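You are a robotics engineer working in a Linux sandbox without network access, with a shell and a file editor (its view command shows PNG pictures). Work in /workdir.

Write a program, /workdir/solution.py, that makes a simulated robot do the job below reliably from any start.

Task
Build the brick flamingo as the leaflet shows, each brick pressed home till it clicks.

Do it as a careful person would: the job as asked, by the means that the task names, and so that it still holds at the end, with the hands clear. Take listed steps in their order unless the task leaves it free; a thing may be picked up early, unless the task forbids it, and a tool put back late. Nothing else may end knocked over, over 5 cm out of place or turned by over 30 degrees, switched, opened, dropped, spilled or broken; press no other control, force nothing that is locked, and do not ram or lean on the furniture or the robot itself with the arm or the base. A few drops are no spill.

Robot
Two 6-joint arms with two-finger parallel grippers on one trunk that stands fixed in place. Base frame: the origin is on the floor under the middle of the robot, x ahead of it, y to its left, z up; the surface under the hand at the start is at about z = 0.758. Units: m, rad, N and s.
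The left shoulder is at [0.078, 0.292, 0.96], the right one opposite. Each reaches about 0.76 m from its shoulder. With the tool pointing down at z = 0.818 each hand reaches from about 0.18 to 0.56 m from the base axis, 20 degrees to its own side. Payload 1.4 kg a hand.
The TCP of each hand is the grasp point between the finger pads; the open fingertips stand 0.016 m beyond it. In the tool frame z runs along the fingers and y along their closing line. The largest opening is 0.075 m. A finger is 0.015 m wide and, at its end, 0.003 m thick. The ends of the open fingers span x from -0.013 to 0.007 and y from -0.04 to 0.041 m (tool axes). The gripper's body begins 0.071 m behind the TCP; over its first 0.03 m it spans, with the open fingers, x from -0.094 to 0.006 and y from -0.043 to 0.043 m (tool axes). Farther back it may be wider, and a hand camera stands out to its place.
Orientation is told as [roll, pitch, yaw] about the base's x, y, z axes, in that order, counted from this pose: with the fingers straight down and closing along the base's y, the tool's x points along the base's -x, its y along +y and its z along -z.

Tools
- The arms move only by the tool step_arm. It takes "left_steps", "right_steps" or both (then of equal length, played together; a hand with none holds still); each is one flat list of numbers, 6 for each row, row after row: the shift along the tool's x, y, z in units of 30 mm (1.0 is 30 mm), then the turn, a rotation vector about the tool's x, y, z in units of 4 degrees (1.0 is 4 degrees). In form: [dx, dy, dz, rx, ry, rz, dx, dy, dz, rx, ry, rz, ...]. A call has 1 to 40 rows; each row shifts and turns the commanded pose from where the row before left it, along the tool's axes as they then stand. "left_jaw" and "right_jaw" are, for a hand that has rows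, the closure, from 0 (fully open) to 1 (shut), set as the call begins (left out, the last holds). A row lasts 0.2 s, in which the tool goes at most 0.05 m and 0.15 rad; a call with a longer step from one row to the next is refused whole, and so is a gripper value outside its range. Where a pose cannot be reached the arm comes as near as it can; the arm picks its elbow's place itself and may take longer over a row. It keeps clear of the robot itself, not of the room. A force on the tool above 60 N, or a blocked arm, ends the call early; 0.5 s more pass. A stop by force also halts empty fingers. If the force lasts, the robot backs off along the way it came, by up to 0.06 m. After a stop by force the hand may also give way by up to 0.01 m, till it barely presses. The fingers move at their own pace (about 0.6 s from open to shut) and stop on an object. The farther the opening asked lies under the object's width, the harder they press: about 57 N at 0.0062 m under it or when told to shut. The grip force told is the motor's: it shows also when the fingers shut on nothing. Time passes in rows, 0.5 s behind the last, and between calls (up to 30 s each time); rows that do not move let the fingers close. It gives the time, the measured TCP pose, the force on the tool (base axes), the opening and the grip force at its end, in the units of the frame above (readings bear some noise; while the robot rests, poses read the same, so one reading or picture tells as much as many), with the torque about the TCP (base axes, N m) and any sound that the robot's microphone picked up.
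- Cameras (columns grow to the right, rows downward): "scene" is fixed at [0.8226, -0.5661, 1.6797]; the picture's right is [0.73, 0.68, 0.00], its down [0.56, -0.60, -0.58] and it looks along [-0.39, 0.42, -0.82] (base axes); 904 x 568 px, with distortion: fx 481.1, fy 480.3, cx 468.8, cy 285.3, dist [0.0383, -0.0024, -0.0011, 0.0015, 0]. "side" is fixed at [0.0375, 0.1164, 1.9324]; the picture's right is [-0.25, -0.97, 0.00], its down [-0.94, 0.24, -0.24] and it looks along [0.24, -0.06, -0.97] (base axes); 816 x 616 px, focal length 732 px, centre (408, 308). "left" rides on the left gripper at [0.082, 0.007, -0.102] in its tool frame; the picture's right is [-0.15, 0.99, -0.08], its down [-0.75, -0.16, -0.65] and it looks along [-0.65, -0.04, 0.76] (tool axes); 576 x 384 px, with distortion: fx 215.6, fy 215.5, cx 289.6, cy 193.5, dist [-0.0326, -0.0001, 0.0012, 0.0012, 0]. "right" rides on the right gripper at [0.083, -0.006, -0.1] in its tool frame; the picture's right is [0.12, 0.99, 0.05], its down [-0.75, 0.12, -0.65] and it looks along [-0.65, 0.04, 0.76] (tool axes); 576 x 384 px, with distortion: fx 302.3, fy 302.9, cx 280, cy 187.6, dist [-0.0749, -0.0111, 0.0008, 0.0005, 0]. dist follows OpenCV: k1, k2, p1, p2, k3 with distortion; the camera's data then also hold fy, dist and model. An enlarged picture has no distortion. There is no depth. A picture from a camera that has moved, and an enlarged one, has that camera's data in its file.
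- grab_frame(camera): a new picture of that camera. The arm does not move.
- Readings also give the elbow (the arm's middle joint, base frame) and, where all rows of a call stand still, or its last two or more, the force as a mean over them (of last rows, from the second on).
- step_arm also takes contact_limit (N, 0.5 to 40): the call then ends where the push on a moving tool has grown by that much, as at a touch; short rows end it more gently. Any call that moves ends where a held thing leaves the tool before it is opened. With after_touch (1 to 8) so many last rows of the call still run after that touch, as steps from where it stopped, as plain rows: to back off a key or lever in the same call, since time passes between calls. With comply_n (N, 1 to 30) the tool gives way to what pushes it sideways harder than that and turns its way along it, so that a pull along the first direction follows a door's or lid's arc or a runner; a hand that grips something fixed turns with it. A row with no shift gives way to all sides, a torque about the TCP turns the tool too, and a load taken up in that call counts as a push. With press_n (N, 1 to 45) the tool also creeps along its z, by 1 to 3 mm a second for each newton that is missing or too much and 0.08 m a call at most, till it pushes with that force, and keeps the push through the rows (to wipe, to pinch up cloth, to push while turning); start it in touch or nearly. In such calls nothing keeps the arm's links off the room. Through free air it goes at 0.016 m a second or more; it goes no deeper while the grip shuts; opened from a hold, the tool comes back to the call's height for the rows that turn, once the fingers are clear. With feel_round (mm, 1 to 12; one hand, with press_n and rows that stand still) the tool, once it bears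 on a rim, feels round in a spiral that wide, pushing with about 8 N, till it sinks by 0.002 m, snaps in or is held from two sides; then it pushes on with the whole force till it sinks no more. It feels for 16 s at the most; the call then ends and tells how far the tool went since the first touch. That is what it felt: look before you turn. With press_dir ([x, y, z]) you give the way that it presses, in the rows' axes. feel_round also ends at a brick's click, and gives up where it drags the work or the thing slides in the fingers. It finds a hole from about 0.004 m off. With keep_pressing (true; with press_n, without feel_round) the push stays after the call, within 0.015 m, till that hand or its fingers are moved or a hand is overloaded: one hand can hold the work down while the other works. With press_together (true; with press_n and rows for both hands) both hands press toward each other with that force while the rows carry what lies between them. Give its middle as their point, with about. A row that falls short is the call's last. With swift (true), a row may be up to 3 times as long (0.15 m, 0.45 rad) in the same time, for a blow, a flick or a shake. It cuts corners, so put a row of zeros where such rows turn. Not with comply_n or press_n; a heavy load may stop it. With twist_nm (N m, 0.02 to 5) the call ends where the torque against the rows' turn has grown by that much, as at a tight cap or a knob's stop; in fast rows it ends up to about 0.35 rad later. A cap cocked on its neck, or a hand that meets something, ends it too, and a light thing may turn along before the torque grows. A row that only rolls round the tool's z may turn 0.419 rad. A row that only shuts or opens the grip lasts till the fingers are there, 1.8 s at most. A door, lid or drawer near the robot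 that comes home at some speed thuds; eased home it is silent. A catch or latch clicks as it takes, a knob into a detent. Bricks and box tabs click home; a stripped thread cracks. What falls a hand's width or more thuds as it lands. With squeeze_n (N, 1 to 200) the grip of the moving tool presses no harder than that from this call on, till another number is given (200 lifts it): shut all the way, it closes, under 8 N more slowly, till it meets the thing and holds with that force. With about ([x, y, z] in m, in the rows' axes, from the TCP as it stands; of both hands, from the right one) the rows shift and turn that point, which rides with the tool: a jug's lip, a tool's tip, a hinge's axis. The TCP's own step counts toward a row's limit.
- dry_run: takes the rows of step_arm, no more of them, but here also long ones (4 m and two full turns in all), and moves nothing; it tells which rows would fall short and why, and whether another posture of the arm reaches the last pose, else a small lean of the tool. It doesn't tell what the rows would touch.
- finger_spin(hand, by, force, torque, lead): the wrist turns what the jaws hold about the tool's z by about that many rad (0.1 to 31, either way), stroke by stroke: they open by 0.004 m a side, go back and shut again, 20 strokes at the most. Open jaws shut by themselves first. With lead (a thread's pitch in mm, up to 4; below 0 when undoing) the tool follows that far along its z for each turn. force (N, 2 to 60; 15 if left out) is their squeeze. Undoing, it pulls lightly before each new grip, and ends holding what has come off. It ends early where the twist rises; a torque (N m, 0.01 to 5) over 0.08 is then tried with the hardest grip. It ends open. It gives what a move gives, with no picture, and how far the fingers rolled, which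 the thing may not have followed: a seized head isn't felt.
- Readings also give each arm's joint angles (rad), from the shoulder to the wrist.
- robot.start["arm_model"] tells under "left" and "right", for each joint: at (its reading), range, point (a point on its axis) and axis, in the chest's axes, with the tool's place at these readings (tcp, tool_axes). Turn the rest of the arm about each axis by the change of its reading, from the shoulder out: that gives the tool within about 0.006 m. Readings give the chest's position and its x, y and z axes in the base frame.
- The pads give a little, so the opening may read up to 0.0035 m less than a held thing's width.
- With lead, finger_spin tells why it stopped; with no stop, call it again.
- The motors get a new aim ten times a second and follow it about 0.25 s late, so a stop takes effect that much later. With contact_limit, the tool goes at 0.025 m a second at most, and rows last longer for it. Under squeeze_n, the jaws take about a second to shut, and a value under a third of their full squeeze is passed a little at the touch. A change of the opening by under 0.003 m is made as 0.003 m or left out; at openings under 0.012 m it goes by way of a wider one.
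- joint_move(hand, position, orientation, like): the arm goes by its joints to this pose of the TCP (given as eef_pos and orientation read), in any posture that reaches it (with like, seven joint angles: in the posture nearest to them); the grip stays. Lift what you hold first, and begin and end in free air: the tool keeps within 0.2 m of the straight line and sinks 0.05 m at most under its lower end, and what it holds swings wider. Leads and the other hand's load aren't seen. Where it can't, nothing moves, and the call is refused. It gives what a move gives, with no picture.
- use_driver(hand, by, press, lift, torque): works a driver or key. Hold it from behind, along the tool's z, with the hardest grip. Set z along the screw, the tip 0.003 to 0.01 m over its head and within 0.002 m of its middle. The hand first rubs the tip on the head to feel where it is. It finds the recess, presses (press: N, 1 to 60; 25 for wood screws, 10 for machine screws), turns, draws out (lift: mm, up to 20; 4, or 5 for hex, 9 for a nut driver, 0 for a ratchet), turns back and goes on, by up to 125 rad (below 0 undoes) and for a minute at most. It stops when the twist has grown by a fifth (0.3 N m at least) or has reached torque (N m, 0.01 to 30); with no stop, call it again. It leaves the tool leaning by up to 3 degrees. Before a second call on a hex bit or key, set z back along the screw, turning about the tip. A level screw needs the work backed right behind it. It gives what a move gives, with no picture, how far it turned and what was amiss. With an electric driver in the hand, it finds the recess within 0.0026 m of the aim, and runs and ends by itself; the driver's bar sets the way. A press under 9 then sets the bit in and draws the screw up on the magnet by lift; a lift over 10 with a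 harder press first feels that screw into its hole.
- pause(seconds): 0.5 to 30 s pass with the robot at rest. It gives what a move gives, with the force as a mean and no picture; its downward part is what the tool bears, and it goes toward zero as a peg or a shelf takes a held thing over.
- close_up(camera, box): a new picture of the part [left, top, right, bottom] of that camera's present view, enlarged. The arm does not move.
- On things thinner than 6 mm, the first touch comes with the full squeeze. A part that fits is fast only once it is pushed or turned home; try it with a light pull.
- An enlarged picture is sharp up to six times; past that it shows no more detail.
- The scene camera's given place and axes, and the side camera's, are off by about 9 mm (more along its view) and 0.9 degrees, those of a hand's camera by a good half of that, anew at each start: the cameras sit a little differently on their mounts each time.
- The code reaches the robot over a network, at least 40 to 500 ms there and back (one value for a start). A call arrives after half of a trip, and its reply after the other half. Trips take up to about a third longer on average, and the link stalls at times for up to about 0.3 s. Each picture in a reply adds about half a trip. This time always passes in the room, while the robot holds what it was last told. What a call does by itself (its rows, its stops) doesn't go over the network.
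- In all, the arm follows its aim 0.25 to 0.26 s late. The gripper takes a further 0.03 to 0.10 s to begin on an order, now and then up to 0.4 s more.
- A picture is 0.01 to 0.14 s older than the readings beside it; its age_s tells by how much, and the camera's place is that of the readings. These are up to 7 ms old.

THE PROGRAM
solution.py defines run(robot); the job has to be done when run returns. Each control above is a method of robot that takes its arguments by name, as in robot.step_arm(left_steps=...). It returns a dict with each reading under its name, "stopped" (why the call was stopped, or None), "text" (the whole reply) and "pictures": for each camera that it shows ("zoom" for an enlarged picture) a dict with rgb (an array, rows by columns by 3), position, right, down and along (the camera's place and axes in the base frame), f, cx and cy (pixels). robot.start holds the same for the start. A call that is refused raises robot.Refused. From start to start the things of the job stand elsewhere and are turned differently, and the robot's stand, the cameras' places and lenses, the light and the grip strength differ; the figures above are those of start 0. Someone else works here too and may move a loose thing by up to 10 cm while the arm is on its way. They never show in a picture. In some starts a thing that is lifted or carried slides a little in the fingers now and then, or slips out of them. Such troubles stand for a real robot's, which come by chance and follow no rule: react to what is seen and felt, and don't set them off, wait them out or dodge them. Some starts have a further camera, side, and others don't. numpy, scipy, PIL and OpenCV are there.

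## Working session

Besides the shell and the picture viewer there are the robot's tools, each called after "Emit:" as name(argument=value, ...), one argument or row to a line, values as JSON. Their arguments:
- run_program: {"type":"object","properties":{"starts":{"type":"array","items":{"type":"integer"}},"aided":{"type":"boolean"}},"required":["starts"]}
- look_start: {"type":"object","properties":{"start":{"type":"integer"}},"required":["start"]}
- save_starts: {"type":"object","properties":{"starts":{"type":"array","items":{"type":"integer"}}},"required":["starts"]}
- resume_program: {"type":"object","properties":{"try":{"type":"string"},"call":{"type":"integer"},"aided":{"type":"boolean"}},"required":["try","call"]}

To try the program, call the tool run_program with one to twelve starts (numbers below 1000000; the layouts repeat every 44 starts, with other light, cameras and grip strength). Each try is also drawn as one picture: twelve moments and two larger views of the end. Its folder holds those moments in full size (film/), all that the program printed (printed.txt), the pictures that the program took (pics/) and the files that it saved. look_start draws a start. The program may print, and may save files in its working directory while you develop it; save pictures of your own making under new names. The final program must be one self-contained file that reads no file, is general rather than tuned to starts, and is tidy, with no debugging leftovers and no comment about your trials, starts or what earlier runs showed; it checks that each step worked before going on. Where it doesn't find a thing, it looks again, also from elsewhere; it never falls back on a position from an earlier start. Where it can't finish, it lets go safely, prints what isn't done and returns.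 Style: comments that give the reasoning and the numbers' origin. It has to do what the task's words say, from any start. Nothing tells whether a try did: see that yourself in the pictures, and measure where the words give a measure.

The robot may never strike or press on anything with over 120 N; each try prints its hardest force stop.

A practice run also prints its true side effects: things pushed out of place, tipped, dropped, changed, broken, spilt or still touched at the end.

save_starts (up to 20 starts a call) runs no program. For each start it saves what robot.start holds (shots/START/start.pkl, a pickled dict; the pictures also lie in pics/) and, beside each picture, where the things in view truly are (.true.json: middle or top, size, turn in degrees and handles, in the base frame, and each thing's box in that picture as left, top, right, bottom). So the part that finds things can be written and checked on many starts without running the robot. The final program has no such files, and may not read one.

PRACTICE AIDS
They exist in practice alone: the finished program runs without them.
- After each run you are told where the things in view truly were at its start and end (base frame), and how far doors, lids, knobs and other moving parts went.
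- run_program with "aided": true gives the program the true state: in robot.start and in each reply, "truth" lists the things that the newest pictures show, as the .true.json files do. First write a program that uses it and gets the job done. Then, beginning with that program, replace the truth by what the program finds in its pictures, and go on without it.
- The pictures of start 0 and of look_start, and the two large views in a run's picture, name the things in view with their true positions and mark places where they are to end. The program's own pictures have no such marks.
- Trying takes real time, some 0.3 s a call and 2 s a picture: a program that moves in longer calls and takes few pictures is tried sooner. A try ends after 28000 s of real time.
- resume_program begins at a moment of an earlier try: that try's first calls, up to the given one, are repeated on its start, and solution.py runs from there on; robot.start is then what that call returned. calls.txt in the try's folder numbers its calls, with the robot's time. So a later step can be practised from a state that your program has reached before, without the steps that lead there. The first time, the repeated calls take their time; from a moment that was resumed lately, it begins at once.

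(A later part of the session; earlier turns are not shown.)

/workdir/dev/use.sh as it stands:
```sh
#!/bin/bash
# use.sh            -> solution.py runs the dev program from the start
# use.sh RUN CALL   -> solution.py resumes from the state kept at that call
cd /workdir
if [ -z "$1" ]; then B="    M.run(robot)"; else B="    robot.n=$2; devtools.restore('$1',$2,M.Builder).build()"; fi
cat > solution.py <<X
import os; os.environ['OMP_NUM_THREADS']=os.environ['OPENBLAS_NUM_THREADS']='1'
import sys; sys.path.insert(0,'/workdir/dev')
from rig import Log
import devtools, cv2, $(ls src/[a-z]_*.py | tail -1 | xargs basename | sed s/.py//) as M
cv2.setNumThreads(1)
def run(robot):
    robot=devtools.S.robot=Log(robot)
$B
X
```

```bash
cd /workdir && cat src/k_build.py
```

```text
from j_join import *


# ----------------------------------------------------------------------------
# Picking up, putting down and pressing on
# ----------------------------------------------------------------------------

PATIENCE = 20             # so many rounds of work may pass before the next brick is on
# The steps whose bricks carry no other.
TOPS = [step for step, (shape, _) in enumerate(FLAMINGO) if shape in (GREEN_PLATE, WHITE_SLOPE, RED_SLOPE, PINK_PLATE)]


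class Builder(Lookout):
    def __init__(self, robot):
        super().__init__(robot)
        self.route = self.taken_at = None       # of the brick in hand

    def reach_for(self, arm, brick, grip, span):
        """Bring the open hand to a loose brick. Someone may have moved that
        meanwhile, so it is looked at from above and again from close by."""
        bench, shape, planned = self.bench, brick.shape, brick.pose

        def hindrance(T):
            return cluttered(bench, apply(T @ grip, arm.hull(*sweep(span))))

        foreseen = hindrance(planned)
        bench.tried.append(planned @ grip)
        self.go_near(arm, arm.above(planned @ grip, approach_height(planned @ grip)), span + 2 * FINGER_ROOM)
        place, radius = planned[:3, 3], shape.reach + 25 * MM
        picture = arm.look(ball(place, radius), 1.0)
        self.take_in(picture, place, radius + 40 * MM, brick)
        if brick not in bench.loose:
            self.last_seen = place
            raise Interrupted(f"the {shape.name} is no longer there")
        goal, first, brick.approached = brick.pose @ grip, not brick.approached, True
        bench.chart_round(brick, picture, clear_part(arm, picture))
        keep("approach", n=arm.robot.n, before=foreseen, after=hindrance(brick.pose))  # DEV
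        if off_by(shape, inv(planned) @ brick.pose) > 12 * MM or arm.ease(goal) < -0.02 \
                or first and hindrance(brick.pose) > foreseen + 2:
            trace("   hindrance", foreseen, hindrance(brick.pose))  # DEV
            if first:
                bench.tried.pop()
            raise Interrupted(f"the {shape.name} lies otherwise than was thought")
        arm.glide(arm.above(goal, LIFT), shift(z=3 * MM) @ goal)
        # Seen between the fingertips, the brick is placed free of the arm's errors.
        picture = arm.look(around(shape, brick.pose, 7 * MM), 1.0)
        fit = locate_brick(picture, shape, brick.pose, 6 * MM)
        seen = arm.camera @ fit.pose
        trace("   down", fit.score, (seen - brick.pose)[:3, 3] / MM, (arm.pose - seen @ grip)[:3, 3] / MM)  # DEV
        if fit.score < 0.4:
            raise Interrupted(f"the {shape.name} is not between the fingers")
        brick.pose = frame(brick.pose[:3, :3], seen[:3, 3])
        arm.settle(brick.pose @ grip, 1.2 * MM)
        trace("   settled", (arm.pose - brick.pose @ grip)[:3, 3] / MM)  # DEV

    def pick(self, route):
        bench, arm, brick, grip, shape = self.bench, route.arm, route.brick, route.grip, route.brick.shape
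        both = Grips(shape, [route.square, grip])
        (width, span), wall = both.width, both.wall[0]
        trace("pick", arm.hand, shape.name, brick.pose[:3, 3] / MM, "lean", Grips(shape, [grip]).lean / DEG, "twist", Grips(shape, [grip]).skew[0] / DEG, "pad", Grips(shape, [grip]).pad[0] / MM, arm.kin.inverse(brick.pose @ grip))  # DEV
        self.reach_for(arm, brick, grip, span)
        # The fingers shut gently at first: a tray whose rim they squeezed along with the brick
        # would swing round. Where they meet one, they try again, up to 2.7 mm under the sides' top.
        most = max(wall - 2.7 * MM - tip_height(route.square), 0)
        for higher in np.linspace(0, most, int(most / (2 * MM)) + 1):
            if higher:
                arm.grip(span + 2 * FINGER_ROOM)
                arm.settle(shift(z=higher) @ brick.pose @ grip, 0.8 * MM)
            elif (arm.pose - brick.pose @ grip)[2, 3] > wall / 4 + 1.5 * MM:
                break                            # they have come down on something
            arm.send([arm.read] * 5, 10 * MM, gap=0, squeeze_n=2)
            trace("   gently", arm.gap / MM, (arm.pose - brick.pose @ grip)[:3, 3] / MM)  # DEV
            if arm.gap < span + 4 * MM:
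                arm.grip(0)
                break
        if not width - 4 * MM < arm.gap < width + 3.5 * MM:
            bench.tried += [arm.pose] * 2        # a touch leaves less doubt than a picture
            raise Interrupted(f"the fingers did not shut on the sides of the {shape.name}")
        bench.loose.remove(brick)
        self.route, self.taken_at = route, arm.pose
        arm.held, brick.pose = brick, inv(shift(z=higher) @ route.square)
        arm.glide(arm.above(arm.pose, 45 * MM))

    @staticmethod
    def check_hold(arm):
        """Measure how the brick sits in the fingers, where it may have slid or
        turned; tells whether it was seen."""
        brick = arm.held
        if arm.gap < 8 * MM:
            raise Interrupted(f"the {brick.shape.name} slipped out")
        picture = arm.look(around(brick.shape, arm.pose @ brick.pose, 13 * MM), 1.0)
        slips = [shift(*PAD + 7 * MM * depth * EZ) @ turn([0, 10 * DEG * pitch, 0]) @ shift(*-PAD)
                 @ brick.pose @ spin(EZ, 12 * DEG * twist)
                 for pitch, depth, twist in sorted(lattice(range(-4, 5), [0, 1], range(-4, 5)), key=norm)
                 if not twist or abs(pitch) + depth < 2]
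        fit = best_fit((locate_brick(picture, brick.shape, arm.pose @ slip, 10 * MM) for slip in slips), 0.62)
        trace("   hold", fit.score, mmdeg(inv(brick.pose) @ arm.mount @ fit.pose), arm.gap / MM)  # DEV
        keep("hold", n=arm.robot.n, shape=brick.shape.name, pose=fit.pose, mount=arm.mount, gap=arm.gap)  # DEV
        if fit.score > 0.42:
            brick.pose = arm.mount @ fit.pose
        return fit.score > 0.42

    def put_down(self, arm, spot):
        brick = arm.held
        trace("put", arm.hand, brick.shape.name, spot[:3, 3] / MM, yaw_of(spot) / DEG)  # DEV
        self.bench.tried.append(spot @ inv(brick.pose))
        self.go_near(arm, arm.above(spot @ inv(brick.pose), 45 * MM))
        if not self.check_hold(arm) or arm.ease(spot @ inv(brick.pose)) < -0.02:
            raise Interrupted(f"the {brick.shape.name} has turned in the fingers")
        # The arm is soft enough to stop harmlessly on a tray's floor, 5 mm higher.
        self.land(arm, spot @ inv(brick.pose))
        trace("   landed", mmdeg(inv(spot) @ arm.pose @ brick.pose))  # DEV
        if (arm.pose @ brick.pose - spot)[2, 3] > 10 * MM:
            paint(self.bench.clutter, apply(spot, brick.shape.sole), 1)
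            raise Interrupted("something lies where the brick was to be put down")
        self.bench.tried.pop()
        self.leave(arm)

    def put_back(self, arm):
        trace("put back")  # DEV
        self.bench.tried.append(self.taken_at)
        self.go_near(arm, arm.above(self.taken_at, 45 * MM))
        self.land(arm, self.taken_at)
        self.leave(arm)

    @staticmethod
    def land(arm, goal):
        """Go down to goal and rest lightly on what is there."""
        commands = arm.leading(arm.kin.inverse(straight_way(arm.pose, goal)))
        arm.send(commands + [commands[-1] + TOUCH * arm.bearing(goal, apply(goal, PAD))], 10 * MM)

    @staticmethod
    def draw(arm, move):
        """Move along the table, resting lightly on what is under the fingertips."""
        way = straight_way(arm.pose, shift(*move) @ arm.pose)
        arm.send([command + TOUCH * arm.bearing(T, apply(T, PAD))
                  for command, T in zip(arm.leading(arm.kin.inverse(way)), way)], 8 * MM)
        arm.send([arm.read], 10 * MM)

    def rake(self, brick, arm, hook, move):
        trace("rake", arm.hand, brick.shape.name, brick.pose[:3, 3] / MM, move / MM, arm.kin.inverse(brick.pose @ hook))  # DEV
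        self.reach_for(arm, brick, shift(z=HOVER) @ hook, RAKE_GAP - 2 * FINGER_ROOM)
        self.land(arm, brick.pose @ hook)
        trace("   hooked", (arm.pose - brick.pose @ hook)[:3, 3] / MM)  # DEV
        self.draw(arm, move)
        self.bench.tried.append(arm.pose)
        brick.pose = shift(*move) @ brick.pose
        self.last_seen = brick.pose[:3, 3]
        self.leave_brick(arm, brick.shape, inv(hook), 0)
        self.inspect(self.last_seen, brick)

    def let_go(self, arm, room, rise):
        """Open the jaws by room and lift the hand off; rise() tells how far the work has
        come along. What clings to a finger is set down and let go once more, and
        rocking the hand frees a fingertip that is jammed between studs."""
        low, gap, tip = arm.pose, arm.gap + room, shift(z=16 * MM)
        for strokes in (0, 0, 10, 10, 20):
            arm.grip(gap)
            rocking = [shift(z=0.7 * MM * (k % 10)) @ low @ tip @ spin(EY, (-1) ** k * 12 * DEG) @ inv(tip)
                       for k in range(strokes)]
            arm.glide(*rocking, arm.above(low, LIFT), step=8 * MM)
            if rise() < LIFT / 3:
                return
            trace("   CLINGS")  # DEV
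            arm.glide(low, step=8 * MM)
            arm.grip(gap - room - 6 * MM)
            self.land(arm, low)
        raise GiveUp("a brick sticks to the fingers")

    def leave_brick(self, arm, shape, held, room):
        """Let go of a loose brick that lies at held in the tool's frame."""
        place = arm.pose @ held

        def rise():
            picture = arm.look(around(shape, arm.pose @ held, 20 * MM), 1.0)
            guesses = [place] + [arm.pose @ shift(y=side * room / 2) @ held for side in (-1, 1)]
            fit = best_fit((locate_brick(picture, shape, guess, 12 * MM) for guess in guesses), 0.65)
            trace("   left brick", fit.score, mmdeg(inv(place) @ arm.camera @ fit.pose))  # DEV
            return (arm.camera @ fit.pose - place)[2, 3] if fit.score > 0.5 else 0

        self.let_go(arm, room, rise)

    def leave(self, arm):
        brick = arm.held
        arm.send([arm.read], 10 * MM)            # opened under a load, the hand would lunge
        self.bench.loose.append(Brick(brick.shape, resting(arm.pose @ brick.pose)))
        arm.held = None
        self.leave_brick(arm, brick.shape, brick.pose, 2 * FINGER_ROOM)

    def attach(self, arm, slot):
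        bench, shape, step = self.bench, arm.held.shape, len(self.bench.built)
        trace("attach", arm.hand, shape.name, arm.kin.inverse(bench.plate @ slot @ inv(arm.held.pose)), "lean", Grips(shape, [inv(arm.held.pose)]).lean[0] / DEG)  # DEV
        bench.tried.append(bench.plate @ slot @ inv(arm.held.pose))
        joining = Joining(bench, arm, slot)
        self.travel(arm, joining.tool_for(1, LIFT))
        if not self.check_hold(arm):
            raise Interrupted(f"the {shape.name} is not seen in the fingers")
        try:
            rest = joining.run()
        except self.mishaps as why:
            if not joining.caught and arm.clicks == joining.clicks:
                raise
            trace("   let go, caught:", why)  # DEV
            rest = joining.unloaded()            # carried off, the brick would take the model along
        arm.send([rest], 10 * MM)
        arm.held, self.last_seen = None, arm.pose[:3, 3]
        if joining.home:
            bench.built = FLAMINGO[:step + 1]
        # Among the plate's studs there is little room to open.
        self.let_go(arm, 5 * MM if shape is GREEN_PLATE else 2 * FINGER_ROOM, lambda: self.model_rise(arm))
        if not joining.home:
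            self.press_home(arm, step, joining.clicks)
        bench.built, bench.tried, self.last_seen = FLAMINGO[:step + 1], [], None

    def model_rise(self, arm):
        bench = self.bench
        fit = recognise_build(arm.look(apply(bench.plate, BASE.corners)), bench.table, bench.built, bench.plate)
        trace("   left", fit and mmdeg(inv(bench.plate) @ arm.camera @ fit.pose))  # DEV
        return (arm.camera @ fit.pose - bench.plate)[2, 3] if fit else 0

    def seating(self, arm, step):
        """How high this step's brick sits over its place, now that the hand has left it."""
        bench, (shape, slot) = self.bench, FLAMINGO[step]
        picture = arm.look(ball((bench.plate @ slot)[:3, 3], 48 * MM), 1.0)
        rough = best_fit((locate_level(picture, FLAMINGO[:step + 1] + bench.built[step + 1:], bench.plate, radius)
                          for radius in (6 * MM, 13 * MM)), 0.7).pose
        fits = {height: Fit(picture, FLAMINGO[:step] + [(shape, slot @ shift(z=height))] + bench.built[step + 1:], rough)
                for height in np.arange(0, 4.5, 0.7) * MM}
        scores = {height: fit.outline.score(fit.pose, fit.outline.part == step) for height, fit in fits.items()}
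        height = max(fits, key=lambda height: scores[height] + fits[height].score)
        trace("   seating", height / MM, list(scores.values()), fits[height].score)  # DEV
        if min(scores[height], fits[height].score) < 0.4:
            raise Interrupted(f"the {shape.name} has not stayed on its studs")
        bench.plate = upright(picture.camera @ fits[height].pose @ slot) @ inv(slot)
        return height

    def push_studs(self, arms, step, force, aside=0):
        """Press on a brick of the model with the fingertips."""
        bench, (shape, slot) = self.bench, FLAMINGO[step]
        along = np.clip(apply(inv(slot), push_point(step, aside))[0], *shape.studs.centres[[0, -1], 0])
        touches, relief = stud_touches(shape, along), bench.relief(parts=bench.built[:step] + bench.built[step + 1:])
        costs = np.array([fitting_cost(arm, touches, step, bench, relief)[0] - (arm is self.active) for arm in arms])
        if not np.isfinite(costs.min()):
            raise Interrupted(f"the top of the {shape.name} is out of reach")
        which, index = cheapest(costs)
        arm, touch, place = arms[which], touches.frames[index], bench.plate @ slot
        self.travel(arm, arm.above(place @ touch, 20 * MM), STUD_GAP)
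        # A brick that sits askew is found by itself; one that the tower hides, by the tower.
        picture = arm.look(ball(place[:3, 3], 48 * MM), 1.0)
        groups = [(shape, np.eye(4))], [(part, inv(slot) @ T) for part, T in bench.built]
        fit = best_fit((locate_level(picture, parts, place, radius) for radius in (5 * MM, 12 * MM) for parts in groups), 0.65)
        trace("   top seen", fit.score, len(set(fit.outline.part)), mmdeg(inv(place) @ picture.camera @ fit.pose))  # DEV
        if fit.score > 0.5:
            place = upright(picture.camera @ fit.pose)
        goal = place @ touch
        arm.glide(goal)
        arm.settle(goal, 1.5 * MM)
        trace("   top settled", step, arm.hand, costs.min(), touches.lean[index] / DEG, mmdeg(inv(goal) @ arm.pose))  # DEV
        clicks = arm.clicks  # DEV
        landed = arm.sent + arm.kin.inverse(shift(z=-3 * MM) @ arm.pose) - arm.joints
        arm.push(landed, force, apply(place, along * EX))
        trace("   top press", force, arm.clicks - clicks, mmdeg(inv(goal) @ arm.pose))  # DEV
        arm.glide(arm.above(arm.pose, 20 * MM), step=8 * MM)

    def press_home(self, arm, step, clicks):
        """For a brick that had to be let go before it was seen and heard to go home."""
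        for force, aside in PUSHES[1:]:
            if self.seating(arm, step) < STUD_HEIGHT / 2 and arm.clicks > clicks:
                return
            self.push_studs([arm], step, force, aside)
        if self.seating(arm, step) > MM:
            raise Interrupted(f"the {FLAMINGO[step][0].name} would not go home")

    def deliver(self, arm):
        """Take the held brick to the model, or to a spot from which it can go on."""
        bench, brick, route = self.bench, arm.held, self.route
        if not self.check_hold(arm):
            return self.put_back(arm)
        fitting, stopping = route.fitting(arm, Grips(brick.shape, [inv(brick.pose)]))[:, 0], np.zeros(0)
        if fitting.min() > REGRIP + 2:
            stopping = route.stopping(arm, Grips(brick.shape, like_turns(brick.shape) @ inv(brick.pose)))
        trace("deliver", fitting, stopping.min(initial=np.inf))  # DEV
        if stopping.min(initial=np.inf) + 1 < fitting.min():
            spot, way = cheapest(stopping)
            return self.put_down(arm, route.spots[spot] @ like_turns(brick.shape)[way])
        if not np.isfinite(fitting.min()):
            return self.put_back(arm)
        planned = bench.plate
        if not self.check_build(arm):
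            self.find_build()
        if off_by(BASE, inv(planned) @ bench.plate) > 15 * MM:
            raise Interrupted("the model has moved")
        return self.attach(arm, FLAMINGO[len(bench.built)][1] @ brick.shape.turns[fitting.argmin()])

    def slide_plate(self, move):
        """Draw the plate along the table; tells whether a hand can do that."""
        bench, grips, relief = self.bench, plate_grips(), self.bench.relief(parts=self.bench.built[1:])
        costs = np.array([sum(taking_cost(arm, grips, shift(*share * move) @ bench.plate, relief, bench) for share in (0, 1))
                          for arm in self.arms])
        if not np.isfinite(costs.min()):
            return False
        which, index = cheapest(costs)
        arm, grip, gap = self.arms[which], grips.frames[index], grips.width[index] + 3 * MM
        trace("slide", move / MM, arm.hand, costs.min(), grips.pad[index] / MM, grips.lean[index] / DEG)  # DEV
        bench.tried.append(bench.plate @ grip)
        self.travel(arm, arm.above(bench.plate @ grip, LIFT), gap)
        arm.glide(shift(z=9 * MM) @ bench.plate @ grip)
        fit = locate(arm.look(apply(bench.plate, BASE.corners)), bench.built, bench.plate, 7 * MM)
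        trace("   over plate", fit.score, mmdeg(inv(bench.plate) @ arm.camera @ fit.pose))  # DEV
        if fit.score > 0.5:
            goal = upright(arm.camera @ fit.pose) @ grip
            arm.settle(shift(z=8 * MM) @ goal, 1.2 * MM)
            self.land(arm, goal)
            trace("   on plate", mmdeg(inv(goal) @ arm.pose))  # DEV
            # Shut any farther, fingertips that have landed on top of the studs would wedge between two.
            arm.grip(grips.width[index] - 4 * MM)
            trace("   pinched", arm.gap / MM, mmdeg(inv(goal) @ arm.pose))  # DEV
            self.draw(arm, move)
            bench.plate = shift(*move) @ bench.plate
        self.let_go(arm, gap - arm.gap, lambda: self.model_rise(arm))
        if not self.check_build(arm):
            self.find_build()
        trace("   slid to", bench.plate[:3, 3] / MM, yaw_of(bench.plate) / DEG)  # DEV
        self.choose_facing()
        return True

    def choose_facing(self):
        """The bare plate looks the same turned round, so the flamingo may face either way."""
        bench, options = self.bench, []
        for bench.plate in bench.plate @ BASE.turns[:2 if len(bench.built) == 1 else 1]:
            reliefs = ((step, bench.relief(bench.loose, parts=FLAMINGO[:step])) for step in range(1, len(FLAMINGO)))
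            costs = [min(fitting_cost(arm, GRIPS[FLAMINGO[step][0]], step, bench, relief).min() for arm in self.arms)
                     for step, relief in reliefs]
            trace("facing", np.array(costs))  # DEV
            options.append((np.minimum(costs, 50).sum(), bench.plate))
        bench.plate = min(options, key=lambda option: option[0])[1]

    def make_room(self, urgency=1):
        """Bring the plate within easy reach, and move bricks that are in its way
        or that the model would wall in. Tells whether anything was done."""
        move, clearings = best_slide(self.bench, self.arms, urgency)
        for route in clearings if move.any() else walled_in(self.bench, self.arms):
            if np.isfinite(route.plan()):
                trace("clearing")  # DEV
                self.pick(route)
                self.deliver(route.arm)
                return True
        return move.any() and self.slide_plate(move)

    def fetch(self):
        """Pick up a brick for the next step of the leaflet and deliver it."""
        bench = self.bench
        shape, *later = (shape for shape, _ in FLAMINGO[len(bench.built):])
        # A brick that went missing may lie in the way, so it is sought even if a like one is at hand.
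        self.search([shape] + later * (self.last_seen is not None), self.last_seen)
        self.last_seen, options = None, []
        for brick in sorted((brick for brick in bench.loose if brick.shape is shape),
                            key=lambda brick: norm((brick.pose - bench.plate)[:3, 3])):
            route = Route(bench, self.arms, brick)
            options.append((route.plan(), route))
            if options[-1][0] < REGRIP + 1:
                break
        if not options:
            raise GiveUp(f"no {shape.name} was found")
        cost, route = min(options, key=lambda option: option[0])
        trace("plan", [option[0] for option in options])  # DEV
        raking = best_rake(bench, self.arms, route.brick)
        if raking:
            self.rake(route.brick, *raking)
        elif np.isfinite(cost):
            self.pick(route)
            self.deliver(route.arm)
        elif not any(self.make_room(urgency) for urgency in (2, 5, 20, 100)):
            raise GiveUp(f"the {shape.name} cannot be brought to its place")

    def recover(self):
        """After something went wrong, get the hand clear."""
        arm = self.active
        if arm is None:
            return
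        if arm.held and arm.gap < 8 * MM:
            arm.held, self.last_seen = None, arm.pose[:3, 3]
        if not arm.held:
            arm.send([arm.read] * 2, 10 * MM, gap=arm.gap + 5 * MM)
        arm.glide(arm.above(arm.pose, LIFT))

    @contextlib.contextmanager
    def attempt(self):
        try:
            yield
        except self.mishaps as why:
            trace("INTERRUPTED", why)  # DEV
            with contextlib.suppress(*self.mishaps):
                self.recover()

    def add_brick(self):
        """Work till one more brick is on the model."""
        bench, step = self.bench, len(self.bench.built)
        for count in range(PATIENCE):
            checkpoint(self)  # DEV
            with self.attempt():
                if not self.surveyed:
                    self.survey()
                    self.choose_facing()
                elif self.active and self.active.held:
                    self.route.renew()
                    self.deliver(self.active)
                elif count > PATIENCE / 2 or not self.make_room():
                    self.fetch()
            if len(bench.built) > step:
                trace("BUILT", step)  # DEV
                return
        raise GiveUp("too many attempts failed")

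    @property
    def fast_joints(self):
        return sum(arm.clicks - arm.pops for arm in self.arms)

    def firm_up(self):
        """Pressing one brick on can spring another's joint. The tops are then pressed
        once more, and all bricks under them with them. Tells whether all are fast."""
        # Two joints that spring at once make one sound, so after a pop the count alone won't do.
        due, sure = len(FLAMINGO) - 1, not any(arm.pops for arm in self.arms)
        # Two bricks share the top plate's load, so the later rounds press over each of them in turn.
        for force, aside in (26, 0), (38, -8), (38, 8), (42, 0):
            checkpoint(self)  # DEV
            trace("firm up", sure, self.fast_joints, due)  # DEV
            if sure and self.fast_joints >= due:
                break
            due, sure = max(due, self.fast_joints), True
            with self.attempt():
                self.check_build(self.nearer_arm(self.bench.plate[:3, 3]))
            for step in TOPS[::-1]:
                with self.attempt():
                    self.push_studs(self.arms, step, force, aside)
            self.withdraw()
        return self.fast_joints >= due

    def withdraw(self):
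        """Leave nothing in the fingers and nothing touched."""
        arm = self.active
        with contextlib.suppress(*self.mishaps):
            if arm and arm.held:
                self.put_back(arm)
        for _ in range(3):
            with self.attempt():
                if self.active:
                    self.park(self.active)

    def build(self):
        try:
            while len(self.bench.built) < len(FLAMINGO):
                self.add_brick()
        except GiveUp as why:
            left = ", ".join(shape.name for shape, _ in FLAMINGO[len(self.bench.built):])
            print(f"Not finished, as {why}. Still to go on: {left}.")
            return
        finally:
            self.withdraw()
        if not self.firm_up():
            print("All bricks are on, but a joint may be loose: not every one was heard to click home.")


def run(robot):
    Builder(robot).build()
```

```bash
cd /workdir && cat src/h_plan.py
```

```text
from g_bench import *


# ----------------------------------------------------------------------------
# Choosing grips, places to put a brick down, paths and viewpoints
# ----------------------------------------------------------------------------

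PAD = np.array([-2, 0, 8]) * MM       # middle of the part of a pad that lies on a brick
FINGER_ROOM = 7 * MM                  # the open fingers stand this far off a brick's sides
RAKE_GAP = 40 * MM                    # from this opening on, the gripper's racks are drawn in
STUD_GAP = 13 * MM                    # at this one the fingertips stand on two neighbouring studs
LIFT = 32 * MM                        # clears a neighbouring brick and its studs
HOVER = 8 * MM                        # a brick this far over its place is just clear of the studs
EASY_REACH = 0.44                     # from an arm's axis; beyond it the hand begins to lean
# Choices are weighed in one measure, in which an extra putting down and picking up costs:
REGRIP = 2.5


class Grips:
    """Ways to hold one kind of brick, as tool frames in the brick's frame."""

    def __init__(self, shape, frames, width=None):
        self.shape, self.frames = shape, np.asarray(frames)
        across = np.abs(self.frames[:, :2, 1])
        square = np.linalg.norm(across, axis=1) if shape.form == "round" else across.max(1)
        self.skew = np.arccos(np.minimum(square, 1)).round(3)          # between the pads and the sides
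        # A pad is about 30 mm long at a brick's top.
        self.width = (2 * shape.half[across.argmax(1)] + 30 * MM * np.tan(self.skew)).round(3)
        if width:                                                      # the fingers don't take it by its sides
            self.width[:], self.skew[:] = width, 0
        # The height of the lower of the two sides that are gripped.
        self.wall = np.where((shape.form == "slope" and not width) & (across.argmax(1) == 0), SLOPE_LIP, shape.height)
        self.lean = np.arccos(np.clip(-self.frames[:, 2, 2], -1, 1))
        self.pad = apply(self.frames, [PAD])[:, 0]

    def askew(self, twist, cant):
        """The same grips, turned about the upright and tipped toward one finger."""
        return Grips(self.shape, [shift(*pad) @ spin(EZ, twist) @ spin(np.cross(T[:3, 1], EZ), cant) @ shift(*-pad) @ T
                                  for T, pad in zip(self.frames, self.pad)])


def tip_height(T):
    """The height of the fingers' lowest corner at a tool pose."""
    return apply(T, np.array(Finger.OUTLINE[2:5]) * MM)[:, 2].min()


def leaning_hand(lean, tip):
    """The tool leaning toward its camera, with its pads over the origin and its tips at this height."""
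    T = spin(EY, -lean) @ FINGERS_DOWN @ shift(*-PAD)
    return shift(z=tip - tip_height(T)) @ T


def all_grips(shape):
    """The hand leans to reach far out or high up, or to keep clear of something."""
    frames = []
    for heading in range(0, 360, 15 if shape.form == "round" else 90):
        length, width = shape.half[::-1] if heading % 180 else shape.half
        # Any lower, a fingertip would jam between the green plate and the next studs.
        tips, middle = {GREEN_PLATE: (3,), PINK_PLATE: (1.5,)}.get(shape, (5, 8.5, 12)), 0
        if shape.form == "slope":         # by its back and its lip, or by the higher part of its sides
            tips, middle = ((1.5,), 0) if heading % 180 else (tips, -3 * MM)
        if 2 * width < WIDEST - 8 * MM:
            frames += [shift(middle) @ spin(EZ, heading * DEG) @ shift(along * MM) @ leaning_hand(lean * DEG, tip * MM)
                       for lean in (-38, -30, -20, -10, 0, 10, 20, 30, 38, 45, 51) for tip in tips
                       for along in (-32, -16, -8, 0, 8, 16, 32) if not along or abs(along * MM) < length - 14 * MM]
    return Grips(shape, frames)


GRIPS = {shape: all_grips(shape) for shape in SHAPES[1:]}
# Where the hand can't get square to a brick, it comes askew and rights the brick as it shuts.
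SKEWS = np.array([(0, 0), (0, -15), (0, 15), (-14, 0), (14, 0), (-28, 0), (28, 0)]) * DEG
SKEWED = {shape: [grips.askew(*skew) for skew in SKEWS[:1 if shape.form == "round" else None]]
          for shape, grips in GRIPS.items()}


def like_turns(shape):
    """The turns of a brick that make no difference to gripping it."""
    return spin(EZ, np.arange(0, 360, 15) * DEG) if shape.form == "round" else shape.turns


def at_best_turn(shape, costs):
    """For each of a brick's grips, the least cost among those that differ from it by such a turn."""
    count = len(like_turns(shape))
    return np.tile(np.reshape(costs, (len(costs), count, -1)).min(1), count)


def strain(arm, poses, least):
    """A cost that grows toward the end of the arm's reach, for working at these
    poses and lifting off them."""
    ease = np.minimum(arm.ease(poses), arm.ease(shift(z=LIFT) @ poses) + least / 2)
    near = least / np.maximum(ease, least / 2)
    return np.where(near < 1.8, 0.03 / least * near + 0.15 * near ** 4, np.inf)


def sweep(width):
    """The openings that the fingers go through to take something, with room for the arm's error."""
    return width - 2 * MM, width + 2 * FINGER_ROOM + 3 * MM


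def cluttered(bench, points):
    """A cost for points of the hand that dip into clutter; a limited one, as that may be mere paint."""
    depth = (bench.table + CLUTTER_HEIGHT - points[..., 2]) * read_map(bench.clutter, points)
    return np.clip(depth.max(-1) / (1.5 * MM), 0, 7)


def crowding(arm, grips, poses, cost, relief, bench=None):
    """The cost, raised steeply where the hand comes near something; with a bench, for its clutter too."""
    # Beside a thin plate the fingertips have to go down between the studs.
    margin = 4.5 * MM if grips.shape.height == BRICK_HEIGHT else -2.5 * MM
    for width in np.unique(grips.width):
        chosen = np.isfinite(cost) & (grips.width == width)
        placed = arm.placed(poses[chosen], arm.hull(*sweep(width)))
        lack = np.maximum(margin + read_map(relief, placed) - placed[..., 2], 9 * MM * near_trunk(placed)).max(-1)
        cost[chosen] += np.where(lack < 8 * MM, (lack / (1.7 * MM)) ** 2, np.inf)
        if bench:            # fingers that come askew can't feel a rim in time, and would turn the tray by it
            cost[chosen] += cluttered(bench, placed) * (1 + grips.skew[chosen] / (12 * DEG))
    return cost


def doubt(arm, shape, poses, bench):
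    """A cost for a hand whose camera is dazzled, above all by a white brick; and for tool poses like
    those tried in vain: with the camera on the same side, or the fingers at the same places."""
    return arm.glare * (20 if shape.colour == "white" else 4) + sum(
        3 * bell((poses - tried)[..., :3, 3], 30 * MM)
        * (bell((poses - tried)[..., :3, 0], 0.4) + bell(np.cross(poses[..., :3, 1], tried[:3, 1]), 0.4))
        for tried in bench.tried)


def taking_cost(arm, grips, T, relief, bench):
    """For each grip, the cost of picking a brick up at T, or of putting it down there."""
    poses = shift(z=max(bench.table - T[2, 3], 0)) @ T @ grips.frames
    cost = strain(arm, poses, 0.02) + (grips.lean / (35 * DEG)) ** 2 + doubt(arm, grips.shape, poses, bench)
    cost += np.linalg.norm(grips.pad[:, :2], axis=1) / (60 * MM) + grips.pad[:, 2] / (25 * MM)
    cost += 3 * (grips.wall < grips.shape.height)
    return crowding(arm, grips, poses, cost, relief, bench)


def approach_height(T):
    """A hand that leans toward its camera has to be higher for that to look down on the brick."""
    return 50 * MM + 60 * MM * np.maximum(-T[..., 2, 0], 0)


def picking_cost(arms, brick, relief, bench):
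    """The cost of picking a brick up with each skew, arm and grip; it is higher
    where the camera can't see the brick."""
    costs = []
    for grips, arm in itertools.product(SKEWED[brick.shape], arms):
        poses = brick.pose @ grips.frames
        eyes = (poses @ arm.mount)[:, :3, 3] + np.outer(approach_height(poses), EZ)
        costs.append(taking_cost(arm, grips, brick.pose, relief, bench) + 5.5 * np.sqrt(grips.skew / (14 * DEG))
                     + 5 * hidden(relief, eyes, brick.pose[:3, 3]))
    return np.reshape(costs, (-1, len(arms), len(costs[0])))


def seat_of(step):
    """The middle of the studs that carry this step's brick, on the plate."""
    shape, slot = FLAMINGO[step]
    studs = np.vstack([apply(T, np.insert(part.studs.centres, 2, part.height, 1)) for part, T in FLAMINGO[:step]])
    return studs[(np.abs(apply(inv(slot), studs)) < np.r_[shape.half, MM]).all(1)].mean(0)


def fitting_cost(arm, grips, step, bench, relief):
    """For each of the brick's like turns and each grip, the cost of pressing it
    on: best with an upright hand right over the studs."""
    shape, slot = FLAMINGO[step]
    slots = slot @ shape.turns
    poses = (bench.plate @ slots)[:, None] @ grips.frames
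    off = np.linalg.norm((apply(slots, grips.pad) - seat_of(step))[..., :2], axis=-1)
    cost = 4 * strain(arm, poses, 0.08) + (grips.lean / (16 * DEG)) ** 2 + (off / (8 * MM)) ** 2
    cost += doubt(arm, shape, poses, bench)
    cost[:, (grips.lean > 35 * DEG) | (grips.skew > 5 * DEG) | (grips.wall < shape.height)] = np.inf
    # Past the brick, the camera has to see the model close under it.
    corners = np.vstack([apply(T, part.corners) for part, T in FLAMINGO[:step]])
    for way, index in np.argwhere(np.isfinite(cost)):
        below = apply(inv(slots[way]), corners)
        seen = ~shape.body.hides(below - HOVER * EZ, (grips.frames[index] @ arm.mount)[:3, 3])
        cost[way, index] += (min(below[seen, 2].max(initial=-60 * MM), 0) / (25 * MM)) ** 2
    return crowding(arm, grips, poses, cost, relief)


def free_spots(bench, shape, room, most=28):
    """Frames at which a brick could be put down, spread over the table, and a
    cost for each that grows as things stand nearer."""
    places = lattice(np.arange(0.15, 0.62, 0.012), np.arange(-0.6, 0.6, 0.012), [bench.table])
    # Near the middle both arms reach, so those places come first.
    worth = np.minimum(read_map(room, places), shape.reach + 30 * MM) - 0.06 * np.abs(places[:, 1])
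    worth -= 0.03 * places[:, 0]
    chosen = []
    for place in places[np.argsort(-worth)]:
        if len(chosen) < most and read_map(room, place) > shape.half.min() + 10 * MM \
                and all(norm(place - other) > 0.035 + 0.15 * abs(place[1]) for other in chosen):
            chosen.append(place)
    yaws = [0] if shape.form == "round" else np.arange(0, 360 / shape.symmetry, 30) * DEG
    spots = np.array([shift(*place) @ spin(EZ, yaw) for place in chosen for yaw in yaws]).reshape(-1, 4, 4)
    gap = read_map(room, apply(spots, shape.sole)).min(-1)
    return spots[gap > 10 * MM], 15 * MM / gap[gap > 10 * MM]


class Route:
    """The cheapest ways to get a brick onto the model. Where no single grip of
    one arm suits both ends, the brick is put down and taken anew on the way."""

    def __init__(self, bench, arms, brick):
        self.bench, self.arms, self.brick = bench, arms, brick
        self.renew()

    def renew(self):
        self.relief, self.spots = self.bench.relief(without=[self.brick]), None

    def plan_stops(self):
        """For each free spot, the cost of going on from there with one or two grips."""
        bench, grips = self.bench, GRIPS[self.brick.shape]
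        self.spots, tight = free_spots(bench, grips.shape, bench.free_room(self.relief))
        handling = np.stack([self.handling(arm, grips, self.relief) for arm in self.arms], 1)
        finish = np.array([self.fitting(arm, grips).min(0) for arm in self.arms])
        for _ in range(2):
            self.onward = REGRIP + tight + (handling + finish).min((1, 2))
            stopping = (handling + self.onward[:, None, None]).min(0, initial=np.inf)
            finish = np.minimum(finish, at_best_turn(grips.shape, stopping))

    def handling(self, arm, grips, relief):
        costs = [taking_cost(arm, grips, spot, relief, self.bench) for spot in self.spots]
        return np.reshape(costs, (-1, len(grips.frames)))

    def fitting(self, arm, grips):
        shallow = np.maximum(grips.pad[:, 2] - BRICK_HEIGHT - 2 * MM, 0)      # held by its very top
        return fitting_cost(arm, grips, len(self.bench.built), self.bench, self.relief) + (shallow / (0.7 * MM)) ** 2

    def stopping(self, arm, grips):
        """For each spot and grip, the cost of putting the brick down there and going on."""
        if self.spots is None:
            self.plan_stops()
        return self.handling(arm, grips, self.relief) + self.onward[:, None]

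    def plan(self):
        """Choose the arm and the grip to pick the brick up with; gives the whole way's cost."""
        grips, taking = GRIPS[self.brick.shape], picking_cost(self.arms, self.brick, self.relief, self.bench)
        finish = np.array([self.fitting(arm, grips).min(0) for arm in self.arms])
        if (taking + finish).min() >= taking.min() + finish.min() + REGRIP + 1.5:
            stopping = [self.stopping(arm, grips).min(0, initial=np.inf) for arm in self.arms]
            finish = np.minimum(finish, at_best_turn(grips.shape, stopping))
        skew, which, index = cheapest(taking + finish)
        self.arm, self.square, self.grip = self.arms[which], grips.frames[index], SKEWED[grips.shape][skew].frames[index]
        return (taking + finish).min()


class Clearing(Route):
    """The ways to move a brick to where it can still be reached later, when the
    table will look like the future relief."""

    def __init__(self, bench, arms, brick, future):
        super().__init__(bench, arms, brick)
        self.future = future

    def fitting(self, arm, grips):
        return np.full((1, len(grips.frames)), np.inf)

    def plan_stops(self):
        grips, relief = GRIPS[self.brick.shape], np.maximum(self.relief, self.future)
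        self.spots, tight = free_spots(self.bench, grips.shape, self.bench.free_room(relief))
        self.onward = 2 * tight + np.hstack([self.handling(arm, grips, relief) for arm in self.arms]).min(1)


def walled_in(bench, arms):
    """Clearings for the bricks that will be hard to get at once the model has grown."""
    for brick in list(bench.loose):
        last_use = max(step for step, (shape, _) in enumerate(FLAMINGO) if shape is brick.shape)
        if norm((brick.pose - bench.plate)[:3, 3]) < 0.25 and last_use > len(bench.built):
            now, later = (bench.relief([brick], parts=parts) for parts in (bench.built, FLAMINGO[:last_use]))
            if picking_cost(arms, brick, later, bench).min() > picking_cost(arms, brick, now, bench).min() + REGRIP + 2:
                yield Clearing(bench, arms, brick, later)


def best_slide(bench, arms, urgency):
    """The shift that brings the plate within easy reach, if one is worth the
    trouble, and clearings for the bricks that lie in its way."""
    moves = lattice(np.arange(-16, 3) * 0.01, np.arange(-15, 16) * 0.01, [0])
    length, way = np.linalg.norm(moves, axis=1), np.linspace(0, moves, 9)[1:]
    far = np.min([np.linalg.norm((bench.plate[:3, 3] + moves - arm.kin.base)[:, :2], axis=1) for arm in arms], axis=0)
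    cost = urgency * (np.maximum(far - EASY_REACH, 0) / 0.026) ** 3 + 3 * REGRIP * (length > 0) + 20 * length
    swept = way[:, :, None] + apply(bench.plate, BASE.sole)
    standing = distance_map((bench.clutter > 0) | (bench.relief(bench.loose, parts=[]) > bench.table + MM))
    cost += 600 * length * (read_map(standing, swept) < 4 * MM).any(2).mean(0)
    cost += (read_map(distance_map(bench.top), swept[-1]).max(1) / (8 * MM)) ** 2
    blocking = {}
    for brick in bench.loose:
        beyond = np.abs(apply(inv(bench.plate), apply(brick.pose, brick.shape.corners) - way[:, :, None]))[..., :2] - BASE.half
        gap = beyond.max(3).min(2)
        blocking[brick] = (length > 0) & ((gap.min(0) < 4 * MM) | (gap[-1] < 14 * MM))
    best = (cost + 1.5 * REGRIP * sum(blocking.values())).argmin()
    trace("   slide plan", far[length == 0][0], moves[best] / MM, far[best], cost[best], sum(b[best] for b in blocking.values())) if far[length == 0][0] > 0.48 else 0  # DEV
    future = bench.relief(bench.loose, parts=FLAMINGO, plate=shift(*moves[best]) @ bench.plate, margin=10 * MM)
    return moves[best], [Clearing(bench, arms, brick, future) for brick in blocking if blocking[brick][best]]


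def rakes(shape, point):
    """Ways to set one fingertip among a brick's studs. Tipped toward that
    finger, the hand can lean more, and so reach farther, than for a grip."""
    hook = shift(*point, shape.height + MM)
    frames = [hook @ spin(EZ, heading * DEG) @ spin(EX, side * cant * DEG) @ FINGERS_DOWN
              @ shift(0, side * (RAKE_GAP / 2 + 3 * MM), -16 * MM)
              for heading in range(0, 360, 10) for side in (1, -1) for cant in (20, 35, 50, 58, 64, 69)]
    return Grips(shape, frames, RAKE_GAP - 2 * FINGER_ROOM)


def best_rake(bench, arms, brick):
    """The arm, the hook and the shift with which to draw a brick to where it is
    easier to grip; None if that isn't worth the trouble."""
    shape, studs, relief = brick.shape, brick.shape.studs.centres, bench.relief([brick])

    def trouble(T):
        misses = sum(norm((tried - T)[:3, 3]) < 45 * MM for tried in bench.tried)
        return picking_cost(arms, Brick(shape, T), relief, bench).min() + 3 * misses

    best, room = (trouble(brick.pose) - 2.5 * REGRIP, None), bench.free_room(relief)
    for back, heading in itertools.product((PITCH / 2, 0), spin(EZ, np.arange(0, 360, 15) * DEG)):
        # Drawn by its top, a brick tips over unless its sole reaches well ahead of the fingertip.
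        ahead = (inv(brick.pose) @ heading)[:2, 0]
        point = np.clip(studs.mean(0) - back * ahead, studs.min(0), studs.max(0))
        tipping = 1.5 * (shape.studs.top * np.abs(ahead) / (shape.half - point * np.sign(ahead))).max() ** 4
        if tipping > best[0]:
            continue
        hooks = rakes(shape, point)
        costs = np.array([taking_cost(arm, hooks, brick.pose, relief, bench) for arm in arms])
        which, index = cheapest(costs)
        arm, hook = arms[which], hooks.frames[index]
        way = np.array([shift(*length * heading[:3, 0]) @ brick.pose for length in np.arange(1, 14) * 0.01])
        along = Grips(shape, inv(brick.pose) @ way @ hook, hooks.width[0])
        cost = np.maximum.accumulate(np.maximum(taking_cost(arm, along, brick.pose, relief, bench), costs.min()))
        # The brick may graze things, but not shove one along by more than 3 cm.
        soles = apply(way, lattice(*[np.linspace(-half, half, 5) for half in shape.half - 7 * MM], [0]))
        cost += tipping + back / PITCH + 3 * np.cumsum(read_map(room, soles).min(1) == 0)
        cost[3:][np.cumsum(read_map(bench.clutter, soles).any(1))[:-3] > 0] = np.inf
        for T, so_far in zip(way[2::3], cost[2::3]):
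            if so_far < best[0]:
                best = min(best, (so_far + trouble(T), (arm, hook, (T - brick.pose)[:3, 3])), key=lambda option: option[0])
    return best[1]


def plate_grips():
    """The plate is too wide for the jaws, so the fingertips pinch three rows of its studs."""
    frames = [shift(*stud) @ spin(EZ, heading * DEG) @ leaning_hand(lean * DEG, PLATE_HEIGHT)
              for heading in (0, 90, 180, 270) for lean in (0, 12, 24, 35, 44) for stud in BASE.studs.centres
              if (np.abs(stud) < BASE.half - PITCH)[0 if heading % 180 else 1]]
    return Grips(BASE, frames, 2 * (PITCH + STUD_RADIUS))


def stud_touches(shape, along):
    """Ways to hold the fingertips 3 mm over the pair of studs that far along a brick."""
    frames = [shift(along) @ spin(EZ, heading * DEG) @ shift(aside * MM) @ leaning_hand(lean * DEG, shape.studs.top + 3 * MM)
              for heading in range(0, 360, 180 if len(shape.studs.centres) == 2 else 90)
              for lean in range(-30, 31, 10) for aside in (0, 3, 6)]
    return Grips(shape, frames, STUD_GAP)


def best_path(bench, arm, goal, gap):
    """Joint angles to go through for the tool to get to goal. Paths stay low
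    and over the table, so that a brick that slips out neither tumbles nor is lost."""
    points, tight, wide = arm.bulk(gap), bench.relief(), bench.relief(margin=18 * MM)
    ends, limits = (arm.pose, goal), arm.kin.limits.T + arm.offsets + [[0.04], [-0.04]]
    limits[0, 2] = 20 * DEG - arm.kin.fore_angle

    def bypass(T, height, inward):
        move = -inward * unit((T[:3, 3] - arm.kin.base) * [1, 1, 0]) + max(height - T[2, 3], 0) * EZ
        q = arm.kin.inverse(shift(*move) @ T)
        return np.clip(q, *limits) if move.any() else q

    best = np.inf, None
    for detour in sorted(lattice([0, 0.03, 0.07, 0.12, 0.17, 0.22], *[[0, 0.06, 0.14]] * 2), key=sum):
        if 6 * detour.sum() > best[0]:
            break
        height = min(T[2, 3] for T in ends) + detour[0]
        path = [arm.joints, *(bypass(T, height, inward) for T, inward in zip(ends, detour[1:])), arm.kin.inverse(goal)]
        poses = arm.kin.forward(np.vstack([np.linspace(a, b, int(np.abs(b - a) @ [20, 20, 20, 10, 10, 5]) + 2)[1:]
                                           for a, b in zip(path, path[1:])]))
        placed = arm.placed(poses, points)
        cost = 6 * detour.sum() + 30 * np.sum(clearance(tight, placed) < 3 * MM)
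        cost += np.sum(np.clip(1 - clearance(wide, placed) / (18 * MM), 0, 1))
        cost += 30 * np.sum(near_trunk(placed).max(1) ** 2)
        if arm.held:
            cost += 0.1 * np.sum(read_map(bench.top, poses[:, :3, 3]) == 0)
        best = min(best, (cost, path), key=lambda option: option[0])
    if best[0] > 20: trace("   tight path", best[0])  # DEV
    return [b for a, b in zip(best[1], best[1][1:]) if np.abs(b - a).max() > 1e-6]


# Camera frames (in the tool's axes) round a target: bearing, elevation, distance, twist.
VIEW_PLAN = lattice(np.arange(-60, 61, 30) * DEG, np.array([38, 50, 62, 75, 88, 100]) * DEG,
                    [0.21, 0.27, 0.34, 0.42, 0.5, 0.6], np.array([-60, 0, 60]) * DEG)
VIEWS = np.array([spin(EZ, bearing) @ spin(EY, elevation - np.pi / 2) @ shift(z=distance) @ spin(EZ, twist)
                  @ spin(EY, CLEAR_VIEW) @ FINGERS_DOWN for bearing, elevation, distance, twist in VIEW_PLAN])


def viewpoints(bench, arm, target, distance):
    """Tool poses from which the hand's camera sees the target, best first: from
    about that distance, steeply, and without a long way to go."""
    outward = target - arm.kin.base
    poses = shift(*target) @ spin(EZ, np.arctan2(outward[1], outward[0])) @ VIEWS @ shift(*-arm.mount[:3, 3])
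    _, elevation, far, twist = VIEW_PLAN.T
    cost = (np.log(far / distance) / 0.35) ** 2 + ((elevation - 70 * DEG) / (22 * DEG)) ** 2 + np.abs(twist) / 2
    cost += np.abs(arm.kin.inverse(poses) - arm.joints).sum(1) / 4
    placed = arm.placed(poses, arm.bulk(WIDEST))
    usable = (arm.ease(poses) > 0.06) & (clearance(bench.relief(margin=20 * MM), placed) > 25 * MM)
    usable &= ~near_trunk(placed).any(1)
    cost += 5 * hidden(bench.relief(), (poses @ arm.mount)[:, :3, 3], target)
    # Taller things, which aren't mapped, stand toward the table's ends.
    _, y, z = np.moveaxis(placed, -1, 0)
    cost += (np.minimum(np.abs(y) - 0.45, bench.table + 0.26 - z).max(1).clip(0) / (25 * MM)) ** 2
    return poses[usable][np.argsort(cost[usable])]


def unlike(arm, poses, count):
    """The first of the poses, and then those whose postures differ the most."""
    postures, chosen = arm.kin.inverse(poses), [0]
    while len(chosen) < min(count, len(poses)):
        chosen.append(np.linalg.norm(postures[:, None] - postures[chosen], axis=2).min(1).argmax())
    return poses[chosen[:len(poses)]]
```

```bash
cd /workdir && dev/use.sh && cat dev/show.sh dev/plans.py dev/pics.py dev/st.py | head -90
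```

```text
#!/bin/bash
# show.sh RUN FROM TO [width]
awk -v a=$2 -v b=$3 '{n=substr($1,2)+0} n>=a&&n<=b' /workdir/runs/$1/out.txt | grep -v "   build\|search done" | sed -E 's/ resid.*//; s/ +/ /g; s/([0-9]\.[0-9])[0-9]+/\1/g' | cut -c1-${4:-150}
import sys,re,glob,time; sys.path.insert(0,'/workdir/dev')
from st import *
for a in sys.argv[1:]:
    run,n=a.split(':'); j=state(run,int(n)); sh=FLAMINGO[len(j.bench.built)][0]
    for b in j.bench.loose:
        if b.shape is sh:
            r=Route(j.bench,j.arms,b); c=r.plan(); g=Grips(sh,[r.grip]); k=best_rake(j.bench,j.arms,b)
            print(a,sh.name,'cost %.1f'%c,r.arm.hand,'lean',g.lean/DEG,'skew',g.skew/DEG,'wall',g.wall/MM,'rake',k and k[2]/MM)
"""pics.py OUT RUN:N ... -> montage of logged pictures, with the fits drawn where it was a 'measure'"""
import sys; sys.path.insert(0,'/workdir/dev')
from viz import *
ims=[]; cache={}
for a in sys.argv[2:]:
    run,n=a.split(':'); raw=n.endswith('r'); n=int(n.rstrip('r'))
    if run not in cache: cache={run:(calls(run),{k['n']:k for k in notes(run,'measure')})}
    C,M=cache[run]; pic=picture_from(zoom(C,n)); items=[]
    if n in M and not raw:
        k=M[n]; pic.screens=[(Jaws(k['gap']),inv(k['mount']))]; sh=FLAMINGO[k['step']][0]
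        parts=[(s,inv(k['slot'])@T) for s,T in FLAMINGO[:k['step']]]
        items=[(Outline(pic,[(sh,np.eye(4))],k['held']),k['held']),(Outline(pic,parts,k['model'],[(sh,k['held'])]),k['model'])]
    im=cv2.resize(overlay(pic,items),(576,384),interpolation=cv2.INTER_AREA); cv2.putText(im,a,(5,18),0,.55,(0,255,255),1,cv2.LINE_AA); ims.append(im)
w=2 if len(ims)<=4 else 3
while len(ims)%w: ims.append(ims[0]*0)
cv2.imwrite(sys.argv[1],np.vstack([np.hstack(ims[i:i+w]) for i in range(0,len(ims),w)]))
"""offline state loader"""
import sys; sys.path.insert(0,'/workdir/dev')
from cal_data import *
from viz import *
import devtools, k_build
from k_build import *
def state(run,n,C=None):
    devtools.S.robot=Fake(C or {0:read_first(run)}); j=devtools.restore(run,n,Builder); devtools.S.robot=None; return j
def read_first(run):
    with open(f'/workdir/runs/{run}/log.pkl','rb') as f: return pickle.load(f)
def mapview(run,B,extra=None,w=900,crop=None):
    colours=list(notes(run,'chart'))[-1]['colours']
    im=colours[...,::-1].copy(); im[B.clutter>0]=(im[B.clutter>0]*.4+np.array([0,0,150])).astype(np.uint8)
    cv2.drawContours(im,cv2.findContours(B.top,cv2.RETR_EXTERNAL,cv2.CHAIN_APPROX_SIMPLE)[0],-1,(255,255,0),1)
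    for s in B.fixed[:1]: cv2.polylines(im,[cv2.convexHull(cells_of(s))],True,(255,0,0),2)
    for sh,T in [(b.shape,b.pose) for b in B.loose]+[(BASE,B.plate)]+(extra or []): cv2.polylines(im,[cv2.convexHull(cells_of(apply(T,sh.corners)))],True,(0,255,0),2)
    im=np.ascontiguousarray(im.transpose(1,0,2)[::-1,::-1]); return cv2.resize(im,(w,w*im.shape[0]//im.shape[1]),interpolation=cv2.INTER_AREA)
devtools.S.quiet=False
```

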